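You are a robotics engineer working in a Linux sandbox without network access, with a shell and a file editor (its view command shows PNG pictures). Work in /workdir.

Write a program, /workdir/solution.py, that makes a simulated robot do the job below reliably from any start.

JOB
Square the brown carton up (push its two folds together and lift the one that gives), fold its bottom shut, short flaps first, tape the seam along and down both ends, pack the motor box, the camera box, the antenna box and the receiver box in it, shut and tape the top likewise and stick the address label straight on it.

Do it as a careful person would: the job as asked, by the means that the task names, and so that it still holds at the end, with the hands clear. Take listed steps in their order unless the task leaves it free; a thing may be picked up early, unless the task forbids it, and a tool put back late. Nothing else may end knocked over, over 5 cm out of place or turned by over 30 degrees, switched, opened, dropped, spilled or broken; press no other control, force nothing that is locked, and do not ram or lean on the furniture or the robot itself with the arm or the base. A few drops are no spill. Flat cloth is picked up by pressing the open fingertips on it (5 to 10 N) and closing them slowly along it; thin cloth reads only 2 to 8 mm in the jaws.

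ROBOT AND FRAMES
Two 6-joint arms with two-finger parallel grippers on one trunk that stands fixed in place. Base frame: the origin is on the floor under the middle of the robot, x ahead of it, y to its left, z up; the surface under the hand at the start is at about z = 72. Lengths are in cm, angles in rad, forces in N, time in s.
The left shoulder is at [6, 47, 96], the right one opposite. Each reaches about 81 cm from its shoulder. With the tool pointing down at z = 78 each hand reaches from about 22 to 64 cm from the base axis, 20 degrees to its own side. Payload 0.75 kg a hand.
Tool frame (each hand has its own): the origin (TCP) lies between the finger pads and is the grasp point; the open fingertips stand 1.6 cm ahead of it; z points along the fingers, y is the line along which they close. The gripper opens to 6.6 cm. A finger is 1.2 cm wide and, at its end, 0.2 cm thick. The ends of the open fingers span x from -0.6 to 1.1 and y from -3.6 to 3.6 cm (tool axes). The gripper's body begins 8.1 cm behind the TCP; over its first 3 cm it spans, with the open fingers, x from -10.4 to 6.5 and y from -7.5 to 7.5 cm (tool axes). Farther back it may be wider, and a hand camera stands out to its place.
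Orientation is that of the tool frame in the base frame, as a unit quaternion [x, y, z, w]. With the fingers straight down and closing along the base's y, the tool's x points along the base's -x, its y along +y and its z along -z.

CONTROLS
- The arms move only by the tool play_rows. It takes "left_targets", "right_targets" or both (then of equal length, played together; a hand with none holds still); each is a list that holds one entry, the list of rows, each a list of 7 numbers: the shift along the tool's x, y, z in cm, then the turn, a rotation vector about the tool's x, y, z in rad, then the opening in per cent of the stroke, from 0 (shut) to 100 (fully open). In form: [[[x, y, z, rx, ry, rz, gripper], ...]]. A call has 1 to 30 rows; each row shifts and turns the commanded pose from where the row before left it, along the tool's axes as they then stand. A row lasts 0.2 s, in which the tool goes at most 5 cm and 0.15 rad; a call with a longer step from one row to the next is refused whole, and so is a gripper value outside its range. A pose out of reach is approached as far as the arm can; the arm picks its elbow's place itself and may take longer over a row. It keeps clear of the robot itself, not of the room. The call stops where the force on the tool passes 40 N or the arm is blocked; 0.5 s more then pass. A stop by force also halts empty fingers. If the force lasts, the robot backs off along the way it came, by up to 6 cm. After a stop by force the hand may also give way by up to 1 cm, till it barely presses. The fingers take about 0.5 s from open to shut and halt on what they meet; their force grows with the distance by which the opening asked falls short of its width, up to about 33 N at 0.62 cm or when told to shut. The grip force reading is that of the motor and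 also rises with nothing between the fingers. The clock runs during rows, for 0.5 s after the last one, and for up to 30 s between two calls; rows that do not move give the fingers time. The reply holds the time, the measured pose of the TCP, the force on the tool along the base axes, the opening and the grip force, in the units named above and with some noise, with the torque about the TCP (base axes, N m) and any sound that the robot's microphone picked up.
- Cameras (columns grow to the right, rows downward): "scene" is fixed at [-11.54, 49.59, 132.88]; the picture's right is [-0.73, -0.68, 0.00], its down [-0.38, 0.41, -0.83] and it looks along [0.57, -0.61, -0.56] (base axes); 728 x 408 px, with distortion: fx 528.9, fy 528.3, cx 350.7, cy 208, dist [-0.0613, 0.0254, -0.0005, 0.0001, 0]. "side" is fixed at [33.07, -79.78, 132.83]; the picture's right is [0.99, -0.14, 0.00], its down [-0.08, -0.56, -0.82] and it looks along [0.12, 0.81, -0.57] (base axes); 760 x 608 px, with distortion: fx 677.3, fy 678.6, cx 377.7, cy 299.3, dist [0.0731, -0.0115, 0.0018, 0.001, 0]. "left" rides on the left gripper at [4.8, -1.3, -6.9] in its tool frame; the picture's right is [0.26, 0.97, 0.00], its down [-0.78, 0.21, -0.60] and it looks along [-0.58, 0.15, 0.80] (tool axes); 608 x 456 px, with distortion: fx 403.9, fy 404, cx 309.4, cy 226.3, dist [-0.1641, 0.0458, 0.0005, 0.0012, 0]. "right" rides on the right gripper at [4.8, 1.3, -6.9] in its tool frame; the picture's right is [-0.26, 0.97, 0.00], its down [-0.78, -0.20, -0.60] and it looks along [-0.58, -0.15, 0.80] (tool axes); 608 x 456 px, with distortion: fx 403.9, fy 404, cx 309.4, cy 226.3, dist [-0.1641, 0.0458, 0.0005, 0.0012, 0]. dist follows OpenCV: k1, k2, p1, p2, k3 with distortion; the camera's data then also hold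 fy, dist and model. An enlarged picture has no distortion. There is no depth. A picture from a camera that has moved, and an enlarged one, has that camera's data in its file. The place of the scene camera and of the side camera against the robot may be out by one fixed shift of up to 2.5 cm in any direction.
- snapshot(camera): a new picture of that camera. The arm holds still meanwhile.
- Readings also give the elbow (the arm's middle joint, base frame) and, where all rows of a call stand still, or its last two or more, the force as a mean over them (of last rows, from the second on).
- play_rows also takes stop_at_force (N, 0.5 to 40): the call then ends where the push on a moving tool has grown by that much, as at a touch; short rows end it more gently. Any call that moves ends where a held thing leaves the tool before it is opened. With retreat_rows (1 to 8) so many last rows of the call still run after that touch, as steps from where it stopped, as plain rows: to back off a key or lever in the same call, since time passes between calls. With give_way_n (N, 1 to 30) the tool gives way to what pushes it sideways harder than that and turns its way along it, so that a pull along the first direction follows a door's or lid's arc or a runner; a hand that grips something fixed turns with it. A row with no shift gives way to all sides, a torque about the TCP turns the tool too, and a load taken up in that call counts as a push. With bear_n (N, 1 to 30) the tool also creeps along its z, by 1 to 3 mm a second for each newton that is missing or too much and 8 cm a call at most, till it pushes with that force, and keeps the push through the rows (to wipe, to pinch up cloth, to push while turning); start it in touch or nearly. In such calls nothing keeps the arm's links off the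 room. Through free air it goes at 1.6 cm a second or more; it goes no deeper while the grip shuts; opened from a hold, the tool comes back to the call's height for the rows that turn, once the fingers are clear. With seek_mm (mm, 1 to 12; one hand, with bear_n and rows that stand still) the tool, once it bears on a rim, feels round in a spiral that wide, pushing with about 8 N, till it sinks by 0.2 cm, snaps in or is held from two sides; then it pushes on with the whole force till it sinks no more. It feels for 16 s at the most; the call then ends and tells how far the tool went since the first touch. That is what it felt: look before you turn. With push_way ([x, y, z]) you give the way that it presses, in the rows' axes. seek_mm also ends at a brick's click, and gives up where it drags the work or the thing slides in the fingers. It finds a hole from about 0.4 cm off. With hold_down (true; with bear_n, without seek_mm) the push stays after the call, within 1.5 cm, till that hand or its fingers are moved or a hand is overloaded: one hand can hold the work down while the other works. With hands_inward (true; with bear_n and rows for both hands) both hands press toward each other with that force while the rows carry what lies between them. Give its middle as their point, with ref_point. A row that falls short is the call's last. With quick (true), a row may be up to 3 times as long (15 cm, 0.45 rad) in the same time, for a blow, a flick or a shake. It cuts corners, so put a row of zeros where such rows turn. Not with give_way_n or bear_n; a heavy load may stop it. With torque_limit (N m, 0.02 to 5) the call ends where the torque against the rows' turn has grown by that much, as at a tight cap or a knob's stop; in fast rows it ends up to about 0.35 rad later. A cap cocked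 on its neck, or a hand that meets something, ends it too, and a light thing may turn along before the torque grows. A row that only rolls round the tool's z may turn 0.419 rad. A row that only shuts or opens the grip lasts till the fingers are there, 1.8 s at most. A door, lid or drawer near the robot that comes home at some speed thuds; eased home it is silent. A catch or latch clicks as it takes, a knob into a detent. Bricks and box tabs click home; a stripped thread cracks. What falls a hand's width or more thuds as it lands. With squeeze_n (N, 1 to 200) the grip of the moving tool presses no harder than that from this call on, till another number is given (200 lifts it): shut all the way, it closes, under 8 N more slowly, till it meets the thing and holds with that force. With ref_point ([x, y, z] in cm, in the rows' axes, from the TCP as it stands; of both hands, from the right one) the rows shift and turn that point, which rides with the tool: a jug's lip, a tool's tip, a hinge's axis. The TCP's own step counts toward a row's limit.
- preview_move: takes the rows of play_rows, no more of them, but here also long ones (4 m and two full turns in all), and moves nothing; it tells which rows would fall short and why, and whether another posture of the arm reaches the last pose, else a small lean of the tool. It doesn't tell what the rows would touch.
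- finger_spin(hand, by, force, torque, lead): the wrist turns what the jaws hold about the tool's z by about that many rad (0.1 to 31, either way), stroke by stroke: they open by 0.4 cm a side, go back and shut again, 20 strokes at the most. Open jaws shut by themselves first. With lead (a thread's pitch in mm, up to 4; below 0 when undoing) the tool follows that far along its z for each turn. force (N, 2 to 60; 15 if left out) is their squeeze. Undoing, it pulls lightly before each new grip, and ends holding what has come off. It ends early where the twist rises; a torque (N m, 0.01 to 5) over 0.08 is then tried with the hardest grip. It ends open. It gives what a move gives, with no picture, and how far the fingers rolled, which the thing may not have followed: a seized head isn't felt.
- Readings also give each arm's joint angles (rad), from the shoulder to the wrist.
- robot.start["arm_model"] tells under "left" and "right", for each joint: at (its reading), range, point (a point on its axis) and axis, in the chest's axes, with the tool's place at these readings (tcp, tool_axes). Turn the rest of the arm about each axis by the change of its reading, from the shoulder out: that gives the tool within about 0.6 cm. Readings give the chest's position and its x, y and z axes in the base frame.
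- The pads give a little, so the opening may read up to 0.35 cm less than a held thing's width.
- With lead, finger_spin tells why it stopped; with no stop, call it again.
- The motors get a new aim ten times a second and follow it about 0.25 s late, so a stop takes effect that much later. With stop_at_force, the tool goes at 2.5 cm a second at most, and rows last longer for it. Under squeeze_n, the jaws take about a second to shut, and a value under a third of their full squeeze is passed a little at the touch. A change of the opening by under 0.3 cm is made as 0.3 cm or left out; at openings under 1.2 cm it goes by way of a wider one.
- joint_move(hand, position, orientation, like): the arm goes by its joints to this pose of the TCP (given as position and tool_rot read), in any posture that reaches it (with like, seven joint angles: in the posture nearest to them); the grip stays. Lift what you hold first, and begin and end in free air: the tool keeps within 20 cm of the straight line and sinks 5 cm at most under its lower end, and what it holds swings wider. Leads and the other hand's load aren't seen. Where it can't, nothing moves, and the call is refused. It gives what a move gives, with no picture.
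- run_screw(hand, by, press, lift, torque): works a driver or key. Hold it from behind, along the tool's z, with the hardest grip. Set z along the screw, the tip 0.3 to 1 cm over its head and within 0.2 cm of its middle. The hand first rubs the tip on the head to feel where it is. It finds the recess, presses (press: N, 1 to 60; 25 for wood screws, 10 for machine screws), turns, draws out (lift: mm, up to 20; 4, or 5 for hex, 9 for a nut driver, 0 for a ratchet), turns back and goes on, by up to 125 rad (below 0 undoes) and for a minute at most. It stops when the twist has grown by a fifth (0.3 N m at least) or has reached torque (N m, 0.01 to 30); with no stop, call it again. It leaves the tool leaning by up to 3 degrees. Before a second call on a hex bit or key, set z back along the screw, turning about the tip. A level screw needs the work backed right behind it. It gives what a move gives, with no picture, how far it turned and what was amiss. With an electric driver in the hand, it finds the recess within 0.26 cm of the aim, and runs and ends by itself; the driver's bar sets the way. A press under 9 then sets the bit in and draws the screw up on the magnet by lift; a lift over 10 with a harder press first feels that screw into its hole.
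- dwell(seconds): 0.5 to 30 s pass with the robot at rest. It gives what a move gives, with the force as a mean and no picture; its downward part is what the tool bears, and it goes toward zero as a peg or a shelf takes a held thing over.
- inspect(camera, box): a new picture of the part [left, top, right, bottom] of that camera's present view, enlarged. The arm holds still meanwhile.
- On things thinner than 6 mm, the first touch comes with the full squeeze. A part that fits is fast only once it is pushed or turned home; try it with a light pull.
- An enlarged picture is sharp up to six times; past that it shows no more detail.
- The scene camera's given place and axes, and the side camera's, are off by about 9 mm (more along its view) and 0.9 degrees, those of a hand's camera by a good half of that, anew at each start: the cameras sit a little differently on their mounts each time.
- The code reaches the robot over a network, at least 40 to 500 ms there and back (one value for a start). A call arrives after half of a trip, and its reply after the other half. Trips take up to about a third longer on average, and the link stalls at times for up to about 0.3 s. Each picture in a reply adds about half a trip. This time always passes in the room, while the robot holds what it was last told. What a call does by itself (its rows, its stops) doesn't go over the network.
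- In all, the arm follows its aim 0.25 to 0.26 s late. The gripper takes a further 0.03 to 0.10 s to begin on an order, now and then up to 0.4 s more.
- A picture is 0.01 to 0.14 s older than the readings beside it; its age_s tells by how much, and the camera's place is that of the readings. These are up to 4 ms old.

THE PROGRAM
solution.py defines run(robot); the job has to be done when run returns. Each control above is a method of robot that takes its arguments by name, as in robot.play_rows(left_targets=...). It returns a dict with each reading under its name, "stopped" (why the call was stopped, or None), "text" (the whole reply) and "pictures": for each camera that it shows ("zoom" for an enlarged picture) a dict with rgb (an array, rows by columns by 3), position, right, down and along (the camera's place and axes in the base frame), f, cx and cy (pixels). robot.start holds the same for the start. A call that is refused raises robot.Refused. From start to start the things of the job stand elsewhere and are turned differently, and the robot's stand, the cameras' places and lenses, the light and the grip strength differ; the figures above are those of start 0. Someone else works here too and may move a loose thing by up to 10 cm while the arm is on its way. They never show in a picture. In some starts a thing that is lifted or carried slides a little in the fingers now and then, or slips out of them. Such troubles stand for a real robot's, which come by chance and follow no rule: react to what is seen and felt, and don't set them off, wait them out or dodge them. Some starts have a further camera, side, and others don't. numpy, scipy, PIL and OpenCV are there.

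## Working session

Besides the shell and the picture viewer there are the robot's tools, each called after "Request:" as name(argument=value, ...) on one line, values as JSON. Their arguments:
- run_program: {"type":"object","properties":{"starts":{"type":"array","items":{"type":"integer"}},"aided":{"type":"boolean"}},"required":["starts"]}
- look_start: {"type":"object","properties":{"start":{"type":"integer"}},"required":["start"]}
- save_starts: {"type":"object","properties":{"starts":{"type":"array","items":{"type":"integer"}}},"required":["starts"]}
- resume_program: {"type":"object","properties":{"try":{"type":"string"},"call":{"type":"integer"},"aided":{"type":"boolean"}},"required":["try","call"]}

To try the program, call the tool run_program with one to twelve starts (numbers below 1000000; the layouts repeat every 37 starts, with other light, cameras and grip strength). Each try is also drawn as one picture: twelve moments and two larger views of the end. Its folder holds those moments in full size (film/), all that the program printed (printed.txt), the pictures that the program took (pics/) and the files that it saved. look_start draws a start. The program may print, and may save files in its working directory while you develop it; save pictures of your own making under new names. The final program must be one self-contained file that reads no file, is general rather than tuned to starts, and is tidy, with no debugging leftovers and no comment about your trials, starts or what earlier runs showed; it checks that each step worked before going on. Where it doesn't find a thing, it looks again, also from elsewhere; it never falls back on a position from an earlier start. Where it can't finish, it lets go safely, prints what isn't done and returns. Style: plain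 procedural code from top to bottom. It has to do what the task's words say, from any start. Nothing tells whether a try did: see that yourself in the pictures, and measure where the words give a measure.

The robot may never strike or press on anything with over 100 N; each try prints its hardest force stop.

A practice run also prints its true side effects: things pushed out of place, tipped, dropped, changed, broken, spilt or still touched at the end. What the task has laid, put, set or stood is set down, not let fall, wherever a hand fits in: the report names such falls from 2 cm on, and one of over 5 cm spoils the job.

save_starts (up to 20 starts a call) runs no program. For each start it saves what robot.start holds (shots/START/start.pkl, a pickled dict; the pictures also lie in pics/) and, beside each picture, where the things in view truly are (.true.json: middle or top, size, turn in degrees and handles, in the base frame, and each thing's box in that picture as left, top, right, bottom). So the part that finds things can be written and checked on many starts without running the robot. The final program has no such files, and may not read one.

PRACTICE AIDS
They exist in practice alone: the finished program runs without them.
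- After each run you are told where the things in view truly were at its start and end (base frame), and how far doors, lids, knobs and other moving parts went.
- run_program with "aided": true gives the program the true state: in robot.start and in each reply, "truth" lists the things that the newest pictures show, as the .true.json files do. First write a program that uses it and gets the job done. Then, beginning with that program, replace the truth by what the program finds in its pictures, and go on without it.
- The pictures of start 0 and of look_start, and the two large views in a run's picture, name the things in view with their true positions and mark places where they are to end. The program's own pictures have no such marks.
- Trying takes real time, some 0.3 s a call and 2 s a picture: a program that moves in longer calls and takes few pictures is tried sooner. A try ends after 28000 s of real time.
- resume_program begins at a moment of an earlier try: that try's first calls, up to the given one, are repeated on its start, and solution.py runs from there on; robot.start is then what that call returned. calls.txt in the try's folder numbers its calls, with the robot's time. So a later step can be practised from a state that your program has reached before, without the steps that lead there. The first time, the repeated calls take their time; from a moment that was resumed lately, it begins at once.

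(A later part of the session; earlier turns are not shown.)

```bash
cd /workdir; ls; wc -l src/*.py; cat src/7_turn.py
```

```text
bak
dev
pics
runs
shots
solution.py
src
start0
v
  513 src/1_core.py
  257 src/2_sight.py
  167 src/3_things.py
   74 src/4_find.py
  139 src/5_boxes.py
  205 src/6_square.py
  162 src/7_turn.py
   98 src/8_flaps.py
  157 src/9_tape.py
   46 src/9a_pack.py
  152 src/9b_label.py
   87 src/9c_job.py
 2057 total
# ---------------------------------------------------------------- turning the carton

def choose_bench():
    """The place of the table where the standing carton and both hands have the most room."""
    u, options = -Y, []
    swept = np.vstack([(15.5 * CIRCLE + Z * z) @ frame(u, Z).T + 17 * Z for z in (-11.6, -6, 0, 6, 11.6)] + [14 * CIRCLE + Z * z for z in (1, 7)])
    for foot in (vec(x, y, TABLE) for x in np.arange(37, 42) for y in range(-17, -7)):
        rooms = [clearance(hand, [clamp_pose(hand, foot + rise * Z, u, *angles, back) for back in (0, 2.5)], OPEN, ("carton",))
                 for hand, rise, *angles in (("left", 6, 12, 24), ("left", 9, 75, 0), ("right", 12.6, 105, 0), ("right", 6, 195, -35))]
        options.append((min(gap(foot + swept, ("table", "carton")), *rooms, 2.2) - 0.1 * abs(foot[0] - 39.5) - 0.05 * abs(foot[1] + 10), foot))
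    JOB["bench"] = max(options, key=lambda option: option[0])[1]


def check_clamp():
    print('   span', norm(pose("left")[0] - pose("right")[0]))
    if abs(norm(pose("left")[0] - pose("right")[0]) - LENGTH) > 1.6:
        raise Trouble("the hands do not hold the carton")


def roll_carton(angle, **changes):
    """Clamp the carton by its end walls, roll it by an angle and set it on the bench; the shut left hand is only a pivot."""
    carton = JOB["carton"]
    rolled = {**carton, **changes, **dict(x=JOB["bench"][0], y=JOB["bench"][1], yaw=-90, lying=False, shear=90)}
    offset, force = (vec(0.8, 0, 0.7), 10) if rolled["under"] else (vec(0.8, 0, 0), 8)
    start, end = carton_frame(carton)[0] + turn(Y, -angle) @ offset, carton_frame(rolled)[0] + offset
    shares, openings = np.linspace(0, 1, angle // 10 + 1), dict(left=0, right=OPEN)

    def seam(k):
        return heading(carton["yaw"] - k * (carton["yaw"] + 90))

    def hold(hand, way, k, height=None, back=0.2):
        (roll, *tilts), point = way, start + k * (end - start)
        point[2] = height or point[2]
        return clamp_pose(hand, point, seam(k), roll + k * (angle + 3) * (hand == "right"), np.interp(k, (0, 1), tilts), back)

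    def merit(hand, way):
        ends = [[hold(hand, way, k), hold(hand, way, k, back=3), hold(hand, way, k, point[2] + 5, 3)] for k, point in enumerate((start, end))]
        rooms = [clearance(hand, poses, openings[hand], ("carton",)) for poses in (*ends, [hold(hand, way, k, 90) for k in shares[::3]])]
        return min(*rooms, 2.5) - 0.004 * abs(way[0] - 12) - 0.01 * (abs(way[1] - 7) + abs(way[2]))

    def stage(k, height=None, back=0.2, pushing=0):
        return {hand: at(*hold(hand, ways[hand], k, height, back), openings[hand], -SIDE[hand] * pushing * seam(k)) for hand in HANDS}

    options = list(itertools.product((12, -20, -45, 30, 50), (7, 22, 35), (0, 22, 36, -35, -45)))
    ways = {hand: max(options, key=partial(merit, hand)) for hand in HANDS}
    print('   ways', ways, [merit(hand, ways[hand]) for hand in HANDS])
    if min(merit(hand, ways[hand]) for hand in HANDS) < -1.5:
        raise Trouble("the hands have no room to roll the carton")
    reach(stage(0, start[2] + 5, 3))
    move(stage(0, back=2))
    settle(*HANDS)
    move(stage(0), *[stage(0, pushing=force)] * 3, stage(0, start[2] + 1.5, pushing=force), speed=0.6)
    check_clamp()
    set_carton(**rolled)
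    JOB["rolled"] = True
    move(*[stage(k, 90, pushing=force) for k in shares], stage(1, end[2] + 1.2, pushing=force), speed=1.5, swing=0.09)
    check_clamp()
    move(*[stage(1, pushing=force)] * 2, *[stage(1)] * 2, stage(1, back=1.5), speed=0.6)
    move(stage(1, back=3), stage(1, end[2] + 5, 3.5))


def find_rolled_carton(views, radius):
    """Find the carton near the bench, lying or standing, whichever fits the pictures better."""
    fits = []
    for lying in (False, True):
        set_carton(x=JOB["bench"][0], y=JOB["bench"][1], yaw=-90, lying=lying, shear=90)
        fits += [JOB["carton"]] if find_carton((), views, radius) and abs(JOB["carton"]["yaw"] + 90) < 45 else []
    print('   lying', [(carton["lying"], carton["match"]) for carton in fits])
    set_carton(**max(fits, key=lambda carton: carton["match"], default={}))
    return bool(fits)


def stand_up():
    """Stand the carton on the bench with the flaps up that are to be folded next; one that is not yet taped is squared first."""
    for _ in range(4):
        if "rolled" in JOB:
            locate("carton", find_rolled_carton, HANDS, JOB["bench"] + 12 * Z, 42, -Y)
        if not JOB["carton"]["lying"]:
            return
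        if not JOB["carton"]["under"]:
            square_up()
        roll_carton(90)
    raise Trouble("the carton does not roll over")


def corner_hold(hand, point, yaw, skew, tilt, back, force, lead):
    """A hand astride one of two opposite upright edges; `yaw` is the seam's way to the left and `skew`, 1 or -1, picks the diagonal."""
    s, corner, bisector = SIDE[hand], turn(Z, yaw) @ vec(LENGTH, skew * BREADTH, 0) / 2, yaw + 45 * skew
    facing = (bisector + 95) / 2
    inward = s * heading(facing)
    tip = point - s * (corner - 2 * heading(2 * bisector - facing)) - (0.4 + back) * inward
    return at(tip, frame(inward * cos(tilt) - Z * sin(tilt), np.cross(Z, inward)), 4, s * force * turn(Z, -lead) @ unit(corner))


def twist_carton(by, force):
    """Slide the standing carton to the bench while turning it by as much of an angle as one hold allows.

    Between two holds it stands farther from the robot's deck, if there is room.
    """
    middle, yaw, goal = carton_frame(JOB["carton"])[0], JOB["carton"]["yaw"], JOB["bench"]
    holds = []
    for skew in (1, -1):
        diagonal = 102 + wrap(yaw + 34.6 * skew - 102, 180)
        if 44 < diagonal < 160:
            holds.append((np.clip(by, 48 - diagonal, 158 - diagonal), diagonal - 34.6 * skew, skew))
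    step, start, skew = min(holds, key=lambda hold: abs(by - hold[0]))
    if abs(by - step) > 7:
        places = np.linspace(vec(39.5, -10, TABLE), goal, 6)
        goal = next((place for place in places if gap(place + 14 * CIRCLE + 4 * Z, ("table", "carton")) > 1.5), goal)
    shares = np.linspace(0, 1, 12)

    def hold(hand, tilts, k, back=0.0, force=0.0, rise=0.0):
        point = middle + (3 + rise) * Z + k * (goal - middle) * (1, 1, 0)
        return corner_hold(hand, point, start + k * step, skew, np.interp(k, (0, 1), tilts), back, force, np.clip(k * step, -12, 12))

    def merit(hand, tilts):
        poses = [hold(hand, tilts, *place)[:2] for place in [(0, 4, 0, 5), (0, 3), *zip(shares), (1, 3), (1, 4, 0, 5)]]
        clear = clearance(hand, poses, 4, ("carton",))
        if clear < 0.5:
            return clear - 9
        return min(0.25, *[ease(hand, inverse(hand, *target)) for target in poses]) - 0.001 * abs(tilts[0] - tilts[1]) - 0.001 * tilts[0]

    tilts = {hand: max(itertools.product((30, 40, 50, 60, 70), repeat=2), key=partial(merit, hand)) for hand in HANDS}

    def stage(*place):
        return {hand: hold(hand, tilts[hand], *place) for hand in HANDS}

    reach(stage(0, 4, 0, 5))
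    move(stage(0, 2.5))
    settle(*HANDS, within=0.3)
    move(stage(0), *[stage(0, 0, force)] * 2, speed=0.7)
    move(*[stage(k, 0, force) for k in shares], speed=1.4)
    move(stage(1)); twlog('eased', start + step)
    move(stage(1, 3), speed=1.4)
    move(stage(1, 4, 0, 5))
    set_carton(x=goal[0], y=goal[1], yaw=yaw + step)


def centre_carton(*free):
    """Look at the standing carton, and bring it to the bench with u to the right if it is not there; returns its middle and u."""
    for _ in range(7):
        middle, u = locate_carton(*free)
        off = wrap(-90 - JOB["carton"]["yaw"] - 30) + 30
        bench, force = JOB["bench"], 9 if JOB["carton"]["under"] else 5
        if abs(off) < 7 and norm((middle - bench)[:2]) < 1.8:
            return middle, u
        twist_carton(off, force)
    raise Trouble("the carton does not turn into place")


def swap_ends():
    """Name the carton's ends the other way round, so that centring it turns it half round."""
    carton = JOB["carton"]
    set_carton(yaw=carton["yaw"] - 180, **{flap: carton[other] for flap, other in zip(FLAPS, FLAPS[2:] + FLAPS[:2])})


def turn_over():
    """Turn the carton from its taped bottom up to its open top up."""
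    if not JOB["carton"]["under"]:
        centre_carton()
        roll_carton(180, **{**UNFOLDED, "under": 90})
    stand_up()
```

```bash
cd /workdir; cat src/1_core.py; cat src/9c_job.py
```

```text
"""Put up a flat carton, tape its bottom, pack four boxes, tape its top and label it.

Lengths are in cm and forces in N. A hand's pose is (place of the fingertips, tool axes as columns).
On the carton, u runs along the seam toward the right hand and v across it, away from the robot.
"""
import itertools
import re
from functools import partial

import cv2
import numpy as np
from scipy.optimize import least_squares, minimize
from scipy.spatial import cKDTree
from scipy.spatial.transform import Rotation

HANDS = ("left", "right")
OTHER = {"left": "right", "right": "left"}
SIDE = {"left": -1.0, "right": 1.0}
X, Y, Z = np.eye(3)
NONE = np.zeros(3)

TABLE = 72.0
DECK, DECK_FRONT = 83.3, 20.0
OPEN, TIP = 6.6, 1.6
UPPER_ARM, FOREARM, HAND_LENGTH, KINK = 30.58, 30.0, 21.58, 0.1962
LOWEST = np.array([-1.5, -1.815, 0.035, -3.054, -1.833, -3.054])
HIGHEST = np.array([1.8, 1.222, 3.107, 3.054, 2.199, 3.054])
STIFFNESS = np.array([66, 250, 290, 25, 100, 5]) * 100.0
FRICTION = np.array([0.0015, 0.0115, 0.0095, 0.004, 0.005, 0.003])
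FLANGE = np.array([[0.0, 0, 1], [0, 1, 0], [-1, 0, 0]])
REST = np.array([0.25, -0.35, 1.9, 0.0, 1.3, 0.25])

LINK = {}    # the robot and its last reply
ARM = {}     # for each hand: its aim, its calibration and what it holds
WORLD = {}   # for each thing: the blocks (middle, axes, half sizes) that the arms keep clear of
JOB = {}     # where the things were last seen and how far the work has got


class Trouble(Exception):
    """A step did not go as planned."""


# ---------------------------------------------------------------- geometry

def vec(*values):
    return np.array(values, float)


def unit(v):
    return v / np.linalg.norm(v)


def norm(v):
    return float(np.linalg.norm(v))


def sin(degrees):
    return np.sin(np.radians(degrees))


def cos(degrees):
    return np.cos(np.radians(degrees))


def heading(degrees):
    return vec(cos(degrees), sin(degrees), 0)


def bearing(v):
    return float(np.degrees(np.arctan2(v[1], v[0])))


def wrap(degrees, period=360):
    return (degrees + period / 2) % period - period / 2


def turn(axis, degrees):
    return cv2.Rodrigues(unit(axis) * np.radians(degrees))[0]


def turn_of(axes):
    return Rotation.from_matrix(axes).as_rotvec()


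def frame(along, closing):
    """Tool axes with the fingers pointing `along` and closing about the way of `closing`."""
    z = unit(along)
    y = unit(closing - z * (closing @ z))
    return np.column_stack([np.cross(y, z), y, z])


def block(middle, axes, size):
    return np.asarray(middle, float), axes, np.asarray(size, float) / 2


def corners(part):
    middle, axes, half = part
    return middle + (np.array(list(itertools.product((-1, 1), repeat=3))) * half) @ axes.T


def skin(low, high, step=1.3):
    """Points on the faces of an upright block."""
    lines = [np.linspace(a, b, int((b - a) / step) + 2) for a, b in zip(low, high)]
    points = np.stack(np.meshgrid(*lines), -1).reshape(-1, 3)
    return points[(np.isclose(points, low) | np.isclose(points, high)).any(1)]


def distance(points, part):
    middle, axes, half = part
    beyond = np.abs((points - middle) @ axes) - half
    return np.linalg.norm(np.maximum(beyond, 0), axis=-1) + np.minimum(beyond.max(-1), 0)


# ---------------------------------------------------------------- the arms

def shoulder(hand):
    return vec(6, -47 * SIDE[hand], 96)


def about(axis, angle):
    return cv2.Rodrigues(axis * angle)[0]


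def chain(hand, q):
    """The fingertips, the tool's axes, and a point and the axis of each joint."""
    s, base = SIDE[hand], shoulder(hand)
    waist = about(Z, s * q[0])
    elbow = base + waist @ about(Y, q[1] + KINK) @ Z * UPPER_ARM
    forearm = waist @ about(Y, q[1] + q[2] - np.pi / 2)
    wrist = elbow + FOREARM * forearm[:, 0]
    rolled = forearm @ about(X, s * q[3])
    flange = rolled @ about(Y, q[4]) @ about(X, s * q[5])
    points = np.array([base, base, elbow, wrist, wrist, wrist])
    axes = np.array([s * Z, waist[:, 1], waist[:, 1], s * forearm[:, 0], rolled[:, 1], s * flange[:, 0]])
    return wrist + HAND_LENGTH * flange[:, 0], flange @ FLANGE, points, axes


def forward(hand, q):
    return chain(hand, q)[:2]


def levers(hand, q, point=NONE):
    """How a point of the tool moves and how the tool turns with each joint."""
    tip, tool, points, axes = chain(hand, q)
    return np.cross(axes, tip + tool @ point - points).T, axes.T


def inverse(hand, tip, tool, near=None):
    """Joint angles for a pose, or None where it lies out of reach or past a joint's limit."""
    s = SIDE[hand]
    wrist = tip - HAND_LENGTH * tool[:, 2] - shoulder(hand)
    reach, radius = norm(wrist), np.hypot(wrist[0], wrist[1])
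    if not 10 < reach < UPPER_ARM + FOREARM - 0.4:
        return None
    waist = np.arctan2(wrist[1], wrist[0])
    lift = np.arctan2(radius, wrist[2]) - np.arccos((UPPER_ARM**2 + reach**2 - FOREARM**2) / (2 * UPPER_ARM * reach))
    dip = np.arctan2(UPPER_ARM * np.cos(lift) - wrist[2], radius - UPPER_ARM * np.sin(lift))
    m = (about(Z, waist) @ about(Y, dip)).T @ tool @ FLANGE.T
    q = vec(s * waist, lift - KINK, dip - lift + KINK + np.pi / 2, s * np.arctan2(m[1, 0], -m[2, 0]),
            np.arccos(np.clip(m[0, 0], -1, 1)), s * np.arctan2(m[0, 1], m[0, 2]))
    jumps = near is not None and np.abs(q - near).max() > 1.2
    return None if jumps or (q < LOWEST + 0.05).any() or (q > HIGHEST - 0.05).any() else q


def ease(hand, q):
    """How far a posture stays from the limits of reach, of the joints and of a straight wrist."""
    stretch = UPPER_ARM + FOREARM - norm(chain(hand, q)[2][3] - shoulder(hand))
    return min((q - LOWEST).min(), (HIGHEST - q).min(), q[4] - 0.1, stretch / 10)


def effort(q0, q1):
    return norm((q1 - q0) * (1, 1, 1, 0.4, 0.4, 0.25))


def read_pose(hand):
    reply = LINK["reply"]
    tool = Rotation.from_quat(reply[hand + "_tool_rot"]).as_matrix()
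    return np.array(reply[hand + "_position"]) + TIP * tool[:, 2], tool


def read_joints(hand):
    return np.array(LINK["reply"][hand + "_joint angles"])[[0, 1, 3, 4, 5, 6]]


def joints(hand):
    return read_joints(hand) + ARM[hand]["offset"]


def pose(hand):
    return forward(hand, joints(hand))


def aim(hand):
    return forward(hand, ARM[hand]["q"])


def width(hand):
    return LINK["reply"][hand + "_width"]


def lag(hand):
    return ARM[hand]["q"] - joints(hand)


def busy(hand):
    return ARM[hand]["load"] is not None or ARM[hand]["push"].any()


def connect(robot):
    LINK.update(robot=robot, reply=robot.start, heard=[])
    WORLD["table"] = [block((0, 0, TABLE - 20), np.eye(3), (400, 400, 40))]
    WORLD["deck"] = [block((DECK_FRONT - 25, 0, DECK - 10), np.eye(3), (50, 130, 20))]
    for hand in HANDS:
        ARM[hand] = dict(offset=np.zeros(6), mount=np.zeros(6), bias=np.zeros(6), friction=FRICTION.copy(), trails=[],
                         opening=min(width(hand), OPEN), load=None, holds=None, point=NONE)
        anchor(hand)


def anchor(hand):
    """After a stop the robot takes the measured pose for its aim; follow suit."""
    ARM[hand].update(sent=read_pose(hand), q=joints(hand), way=np.zeros(6), trim=np.zeros(6), push=NONE)


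# ---------------------------------------------------------------- keeping clear

def hand_shape(hand, opening):
    """The convex parts of a hand as points in the tool's axes, from the fingertips."""
    fingers = [np.array([(x * min(0.55 + 0.33 * d, 2.9), s * (opening / 2 + y), -d)
                         for d in np.arange(0, 9.4, 0.77) for x in (-1, 0, 1) for y in (0.05 * d, min(0.2 + 0.4 * d, 2.55))])
               for s in (-1, 1)]
    lens = 1.3 * SIDE[hand]
    return fingers + [skin((-2, -7.5, -11.9), (2, 7.5, -9.3), 1.6), skin((3.5, lens - 1.2, -10.6), (6.5, lens + 1.2, -8.9)),
                      skin((-12, -2.3, -15.6), (-6.5, 2.3, -10.9), 1.9), skin((-4.3, -3, -23), (2, 3, -11), 2.5)]


SHAPES = {}
LIMB = skin((-2.5, -2.8, -3), (2.5, 2.8, 30), 3)


def body(hand, q, opening):
    """The convex parts of an arm, with what it holds, as points in the base frame."""
    key = hand, round(opening * 4) / 4
    if key not in SHAPES:
        SHAPES[key] = hand_shape(*key)
    tip, tool, points, axes = chain(hand, q)
    load = ARM[hand]["load"]
    parts = [tip + part @ tool.T for part in SHAPES[key]] + [points[2] + LIMB @ frame(points[3] - points[2], axes[1]).T]
    return parts if load is None else parts + [tip + load @ tool.T]


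def gap(points, but=()):
    """The least distance from points to the table, the robot's deck and the things, but for those named."""
    parts = [part for name, parts in WORLD.items() if name not in but for part in parts]
    return min(distance(points, part).min() for part in parts)


def room(hand, q, opening, but=()):
    return gap(np.vstack(body(hand, q, opening)), but)


def above(tip, tool, rise):
    """A pose on the way out from a pose: half upward, half backward."""
    return tip + rise * unit(Z - tool[:, 2]), tool


def clearance(hand, poses, opening, but):
    """The least room that a hand has in some poses; far below zero where it cannot take one of them."""
    qs = [inverse(hand, tip, tool) for tip, tool in poses]
    if any(q is None or ease(hand, q) < 0.06 for q in qs) or np.abs(np.diff(qs, axis=0)).max(initial=0) > 1:
        return -99.0
    if min(part[:, 2].min() for part in body(hand, qs[0], opening)[2:]) < TABLE + 0.7:
        return -99.0
    return min(room(hand, q, opening, (*but, "table")) for q in qs)


def apart(qs, openings):
    left, right = (np.vstack(body(hand, qs[hand], openings[hand])) for hand in HANDS)
    return min(cKDTree(left).query(right, distance_upper_bound=9)[0].min(), 9)


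def between(hand, q0, q1, step=4.4, swing=0.13):
    """Postures on the way from q0 to q1, with no more than one row between any two."""
    count = 1
    while True:
        qs = [q0 + (q1 - q0) * k / count for k in range(count + 1)]
        poses = [forward(hand, q) for q in qs]
        worst = max(max(norm(a[0] - b[0]) / step, norm(a[1] - b[1]) / 1.414 / swing) for a, b in zip(poses, poses[1:]))
        if worst <= 1:
            return qs[1:]
        count = int(count * worst) + 1


def detours(hand, q):
    """Postures that lie above a posture, or back from it."""
    tip, tool = forward(hand, q)
    home = unit((shoulder(hand) - tip) * (1, 1, 0))
    shifts = [7 * Z, 5 * Z - 6 * tool[:, 2], 14 * Z, 12 * Z + 10 * home, 22 * Z + 8 * home]
    found = [inverse(hand, tip + shift, tool, q) for shift in shifts]
    return [q] + [other for other in found if other is not None]


def route(hand, goal, opening, around=None):
    """A free way from the present aim to a posture; `around` is where the other arm stands, if it counts."""
    start, other = ARM[hand]["q"], OTHER[hand]
    wide = max(opening, ARM[hand]["opening"])

    def clearance(q):
        gap = 9 if around is None else apart({hand: q, other: around[0]}, {hand: wide, other: around[1]})
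        return min(room(hand, q, wide), gap - 1)

    ends = [(forward(hand, q)[0], clearance(q) - 0.4) for q in (start, goal)]
    legs = {}

    def free(q):
        tip = forward(hand, q)[0]
        return clearance(q) >= min([2.2] + [gap + 0.2 * norm(tip - place) for place, gap in ends])

    def leg(a, b):
        key = a.tobytes(), b.tobytes()
        if key not in legs:
            qs = between(hand, a, b) if norm(a - b) > 1e-6 else []
            legs[key] = qs if all(free(q) for q in qs[1::2] + qs[::2]) else None
        return legs[key]

    ways = []
    for a, b in itertools.product(detours(hand, start), detours(hand, goal)):
        high = (a + b) / 2 - vec(0, 0.45, 0.1, 0, 0, 0)
        ways += [[start, a, b, goal], [start, a, high, b, goal], [start, a, REST, b, goal]]
    for way in sorted(ways, key=lambda way: sum(map(effort, way, way[1:]))):
        if all(leg(a, b) is not None for a, b in zip(way, way[1:])):
            return [q for a, b in zip(way, way[1:]) for q in leg(a, b)] or [goal]
    return None


# ---------------------------------------------------------------- moving

def row(hand, q, opening, push):
    """The next row of play_rows, led ahead by the joints' friction and by the force that is wanted."""
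    arm = ARM[hand]
    arm["way"] = np.clip(arm["way"] + (q - arm["q"]) / 0.002, -1, 1)
    lead = arm["bias"] + arm["trim"] + arm["friction"] * arm["way"] + levers(hand, q, arm["point"])[0].T @ push / STIFFNESS
    tip, tool = forward(hand, q - arm["offset"] + lead)
    was_tip, was_tool = arm["sent"]
    shift = was_tool.T @ (tip - TIP * tool[:, 2] - was_tip + TIP * was_tool[:, 2])
    swing = turn_of(was_tool.T @ tool)
    share = min(1, 4.95 / max(norm(shift), 1e-6), 0.149 / max(norm(swing), 1e-6))
    tool = was_tool @ cv2.Rodrigues(share * swing)[0]
    tip = was_tip - TIP * was_tool[:, 2] + was_tool @ shift * share + TIP * tool[:, 2]
    arm.update(q=q, opening=opening, push=push, sent=(tip, tool))
    return [float(x) for x in (*share * shift, *share * swing, np.clip(opening / OPEN, 0, 1) * 100)]


def play(tracks, most=30, **options):
    """Play lists of (joint angles, opening, force) for one or both hands, at most so many rows to a call."""
    count = max(len(track) for track in tracks.values())
    tracks = {hand: tracks.get(hand) or [(ARM[hand]["q"], ARM[hand]["opening"], ARM[hand]["push"])] for hand in HANDS}
    done = repeats = 0
    while done < count:
        steps = range(done, min(done + most, count))
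        rows = {hand + "_targets": [[row(hand, *track[min(k, len(track) - 1)]) for k in steps]] for hand, track in tracks.items()}
        reply = LINK["reply"] = LINK["robot"].play_rows(**rows, **options)
        LINK["heard"] += [line for line in reply["text"].split("\n") if line.startswith("heard")]
        short = [hand for hand in HANDS if any(key.startswith(hand + " hand out of reach") for key in reply)]
        astray = [hand for hand in short if norm(pose(hand)[0] - aim(hand)[0]) > 1.3 or ARM[hand]["push"].any()]
        for hand in HANDS if reply["stopped"] else short:
            anchor(hand)
        if astray:
            raise Trouble(f"the {astray[0]} hand fell short of its way")
        if not reply["stopped"]:
            done += len(steps)
            continue
        carrying = any(ARM[hand]["load"] is not None and hand in reply["stopped"] for hand in HANDS)
        at = re.search(r"row (\d+)", reply["stopped"])
        repeats += 1
        if "held thing" not in reply["stopped"] or carrying or not at or repeats > 5:
            raise Trouble(reply["stopped"])
        done += int(at[1]) - 1


def straight(hand, q, targets, counts):
    """Rows along straight lines through targets (tip, tool, opening, force), or None where one is out of reach."""
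    track = []
    for (tip0, tool0, _, push0), (tip1, tool1, opening, push1), count in zip(targets, targets[1:], counts):
        swing = turn_of(tool0.T @ tool1)
        for k in np.arange(1, count + 1) / count:
            q = inverse(hand, tip0 + (tip1 - tip0) * k, tool0 @ cv2.Rodrigues(swing * k)[0], q)
            if q is None:
                return None
            track.append((q, opening, push0 + (push1 - push0) * k))
    return track


def at(tip=None, tool=None, opening=None, push=None):
    """A target; what is left out stays as it is."""
    return tip, tool, opening, push


def move(*stages, speed=3.0, swing=0.11):
    """Go straight through stages, each a target for one or both hands, at so many cm and rad a row."""
    hands = [hand for hand in HANDS if any(hand in stage for stage in stages)]
    targets = {hand: [(*aim(hand), ARM[hand]["opening"], ARM[hand]["push"])] for hand in hands}
    counts = []
    for stage in stages:
        most = 0
        for hand in hands:
            old = targets[hand][-1]
            new = tuple(was if wanted is None else wanted for was, wanted in zip(old, stage.get(hand, at())))
            targets[hand].append(new)
            most = max(most, norm(new[0] - old[0]) / speed, norm(turn_of(old[1].T @ new[1])) / swing, norm(new[3] - old[3]) / 3)
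        counts.append(int(most) + 1)
    tracks = {hand: straight(hand, ARM[hand]["q"], targets[hand], counts) for hand in hands}
    if any(track is None for track in tracks.values()):
        raise Trouble("a straight move leaves the arm's reach")
    play(tracks)


def go(hand, *target, speed=3.0, swing=0.11, **named):
    move({hand: at(*target, **named)}, speed=speed, swing=swing)


def shift(hand, by, **named):
    go(hand, aim(hand)[0] + by, **named)


def grip(hand, opening, rows=3):
    move(*[{hand: at(opening=opening)}] * rows)


def squeeze(hand, force):
    """Shut a hand, and from now on grip with no more than a force."""
    play({hand: [(ARM[hand]["q"], 0, ARM[hand]["push"])] * 6}, squeeze_n=force)


def release(hand, opening):
    ARM[hand].update(load=None, holds=None, point=NONE)
    grip(hand, opening)


def learn(hand):
    """Update the model of how far each joint trails its command, from a move in free air."""
    arm = ARM[hand]
    trail = lag(hand) + arm["bias"] + arm["friction"] * arm["way"]
    arm["trails"] = arm["trails"][-39:] + [(arm["way"].copy(), trail)]
    ways, trails = (np.array(column) for column in zip(*arm["trails"]))
    for j in range(6):
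        good = (np.abs(ways[:, j]) > 0.99) & (np.abs(trails[:, j]) < 0.06)
        terms = np.vstack([np.column_stack([np.ones(good.sum()), ways[good, j]]), 0.8 * np.eye(2)])
        bias, friction = np.linalg.lstsq(terms, np.r_[trails[good, j], 0, 0.8 * FRICTION[j]], rcond=None)[0]
        arm["bias"][j], arm["friction"][j] = bias, max(friction, 0.4 * FRICTION[j])


def travel(goals):
    """Bring hands through free air to postures; goals maps a hand to (joint angles, opening)."""
    if any(q is None for q, _ in goals.values()):
        raise Trouble("a pose is out of reach")
    now = {hand: (ARM[hand]["q"], ARM[hand]["opening"]) for hand in HANDS}
    plans = []
    if len(goals) == 2:
        ways = {hand: route(hand, *goals[hand]) for hand in HANDS}
        if all(ways.values()):
            need = min([3.5] + [apart(*({hand: end[hand][i] for hand in HANDS} for i in (0, 1))) - 0.5 for end in (now, goals)])
            openings = {hand: goals[hand][1] for hand in HANDS}
            steps = range(max(len(way) for way in ways.values()))
            if all(apart({hand: way[min(k, len(way) - 1)] for hand, way in ways.items()}, openings) >= need for k in steps):
                plans = [ways]
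    for order in itertools.permutations(goals):
        if not plans:
            places = dict(now)
            for hand in order:
                plans.append({hand: route(hand, *goals[hand], places[OTHER[hand]])})
                places[hand] = goals[hand]
            plans = plans if all(way for plan in plans for way in plan.values()) else []
    if not plans:
        raise Trouble("no free way for the arms")
    for ways in plans:
        tracks = {}
        for hand, way in ways.items():
            ARM[hand]["trim"] = np.zeros(6)
            before = way[-2] if len(way) > 1 else ARM[hand]["q"]
            tracks[hand] = [(q, goals[hand][1], NONE) for q in way[:-1] + [0.3 * before + 0.7 * way[-1], way[-1]]]
        play(tracks, most=18)
        for hand in ways:
            if norm(pose(hand)[0] - aim(hand)[0]) > 4:
                anchor(hand)
                raise Trouble(f"the {hand} hand did not get where it was sent")
            if ARM[hand]["load"] is None:
                learn(hand)


def reach(targets):
    """Travel to targets (tip, tool, opening)."""
    travel({hand: (inverse(hand, tip, tool), ARM[hand]["opening"] if opening is None else opening)
            for hand, (tip, tool, opening, _) in targets.items()})


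def settle(*hands, within=0.2):
    """In free air, trim the commands till the hands stand where they are meant to."""
    for _ in range(3):
        tracks = {}
        for hand in hands:
            arm, error = ARM[hand], lag(hand)
            reaches = levers(hand, arm["q"], arm["point"])[0]
            if norm(reaches @ error) > within or np.abs(error).max() > 0.025:
                matters = (np.linalg.norm(reaches, axis=0) * np.abs(error) > within / 3) | (np.abs(error) > 0.012)
                arm["trim"] = np.clip(arm["trim"] + 0.85 * error * matters, -0.07, 0.07)
                back = matters & (error * arm["way"] < 0)
                arm["way"] = np.where(back, 0.6 * np.sign(error), arm["way"])
                tracks[hand] = [(arm["q"], arm["opening"], arm["push"])]
        if not tracks:
            return
        play(tracks)




# ---------------------------------------------------------------- the job

def back_off(hand):
    """Take a hand a little way out of where it is, by the first straight move that is in reach."""
    tip, tool = aim(hand)
    for way in (unit(Z - tool[:, 2]), Z, -tool[:, 2], unit(shoulder(hand) + 20 * Z - tip)):
        if straight(hand, ARM[hand]["q"], [(tip, tool, 0, NONE), (tip + 10 * way, tool, 0, NONE)], [6]):
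            return go(hand, tip + 10 * way, speed=1.5)


def note_loss(hand):
    """Where a thing has left a hand, expect it below that hand."""
    name, tip = ARM[hand]["holds"][0], pose(hand)[0]
    if name in BOXES:
        JOB[name] = vec(*tip[:2], DECK if tip[0] < DECK_FRONT else TABLE), 0
    ARM[hand].update(load=None, holds=None, point=NONE)


def let_go():
    """Take the pressure off, back both hands away and put down what they hold."""
    for hand in HANDS:
        if ARM[hand]["holds"] and width(hand) < 1.5:
            note_loss(hand)
    loose = {hand: at(opening=min(width(hand) + 2, OPEN) if ARM[hand]["load"] is None else None, push=NONE) for hand in HANDS}
    move(loose, loose, loose)
    for hand in HANDS:
        back_off(hand)
    for hand in HANDS:
        if ARM[hand]["holds"] == ("gun",):
            lay_gun_down()
        elif ARM[hand]["holds"]:
            put_on_deck(hand)


def attempt(step, *args):
    """Do a step; where it goes wrong, get the hands clear and begin it again."""
    for tries_left in (3, 2, 1, 0):
        try:
            return step(*args)
        except (Trouble, LINK["robot"].Refused) as trouble:
            print(f"{step.__name__.replace('_', ' ')}: {trouble}")
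            if step is not let_go:
                attempt(let_go)
            if not tries_left:
                raise Trouble(trouble) from None


def make_room():
    attempt(look_round)
    JOB["gun home"] = JOB["gun"]
    while names := [name for name in BOXES if JOB[name][0][2] == TABLE]:
        attempt(park_box, max(names, key=lambda name: best_grasp(name, JOB[name])[0]))


def put_carton_up():
    attempt(open_up)
    choose_bench()
    attempt(stand_up)


def tape_seam():
    attempt(tape_half)
    swap_ends()
    attempt(tape_half)


def pack_boxes():
    attempt(turn_over)
    for name in PACKING:
        attempt(pack_box, name)


def run(robot):
    connect(robot)
    shut = partial(attempt, fold_flaps)
    steps = [("finding the things", make_room), ("squaring the carton up", put_carton_up), ("folding its bottom shut", shut),
             ("taping the bottom", tape_seam), ("packing the boxes", pack_boxes), ("shutting the top", shut),
             ("taping the top", tape_seam), ("sticking the label on", partial(attempt, stick_label))]
    try:
        while steps:
            steps[0][1]()
            del steps[0]
        attempt(travel, {hand: (REST, OPEN) for hand in HANDS})
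    except Trouble as trouble:
        print(f"Stopped, because {trouble}. Not done: {', '.join(name for name, _ in steps) or 'going to rest'}.")
```

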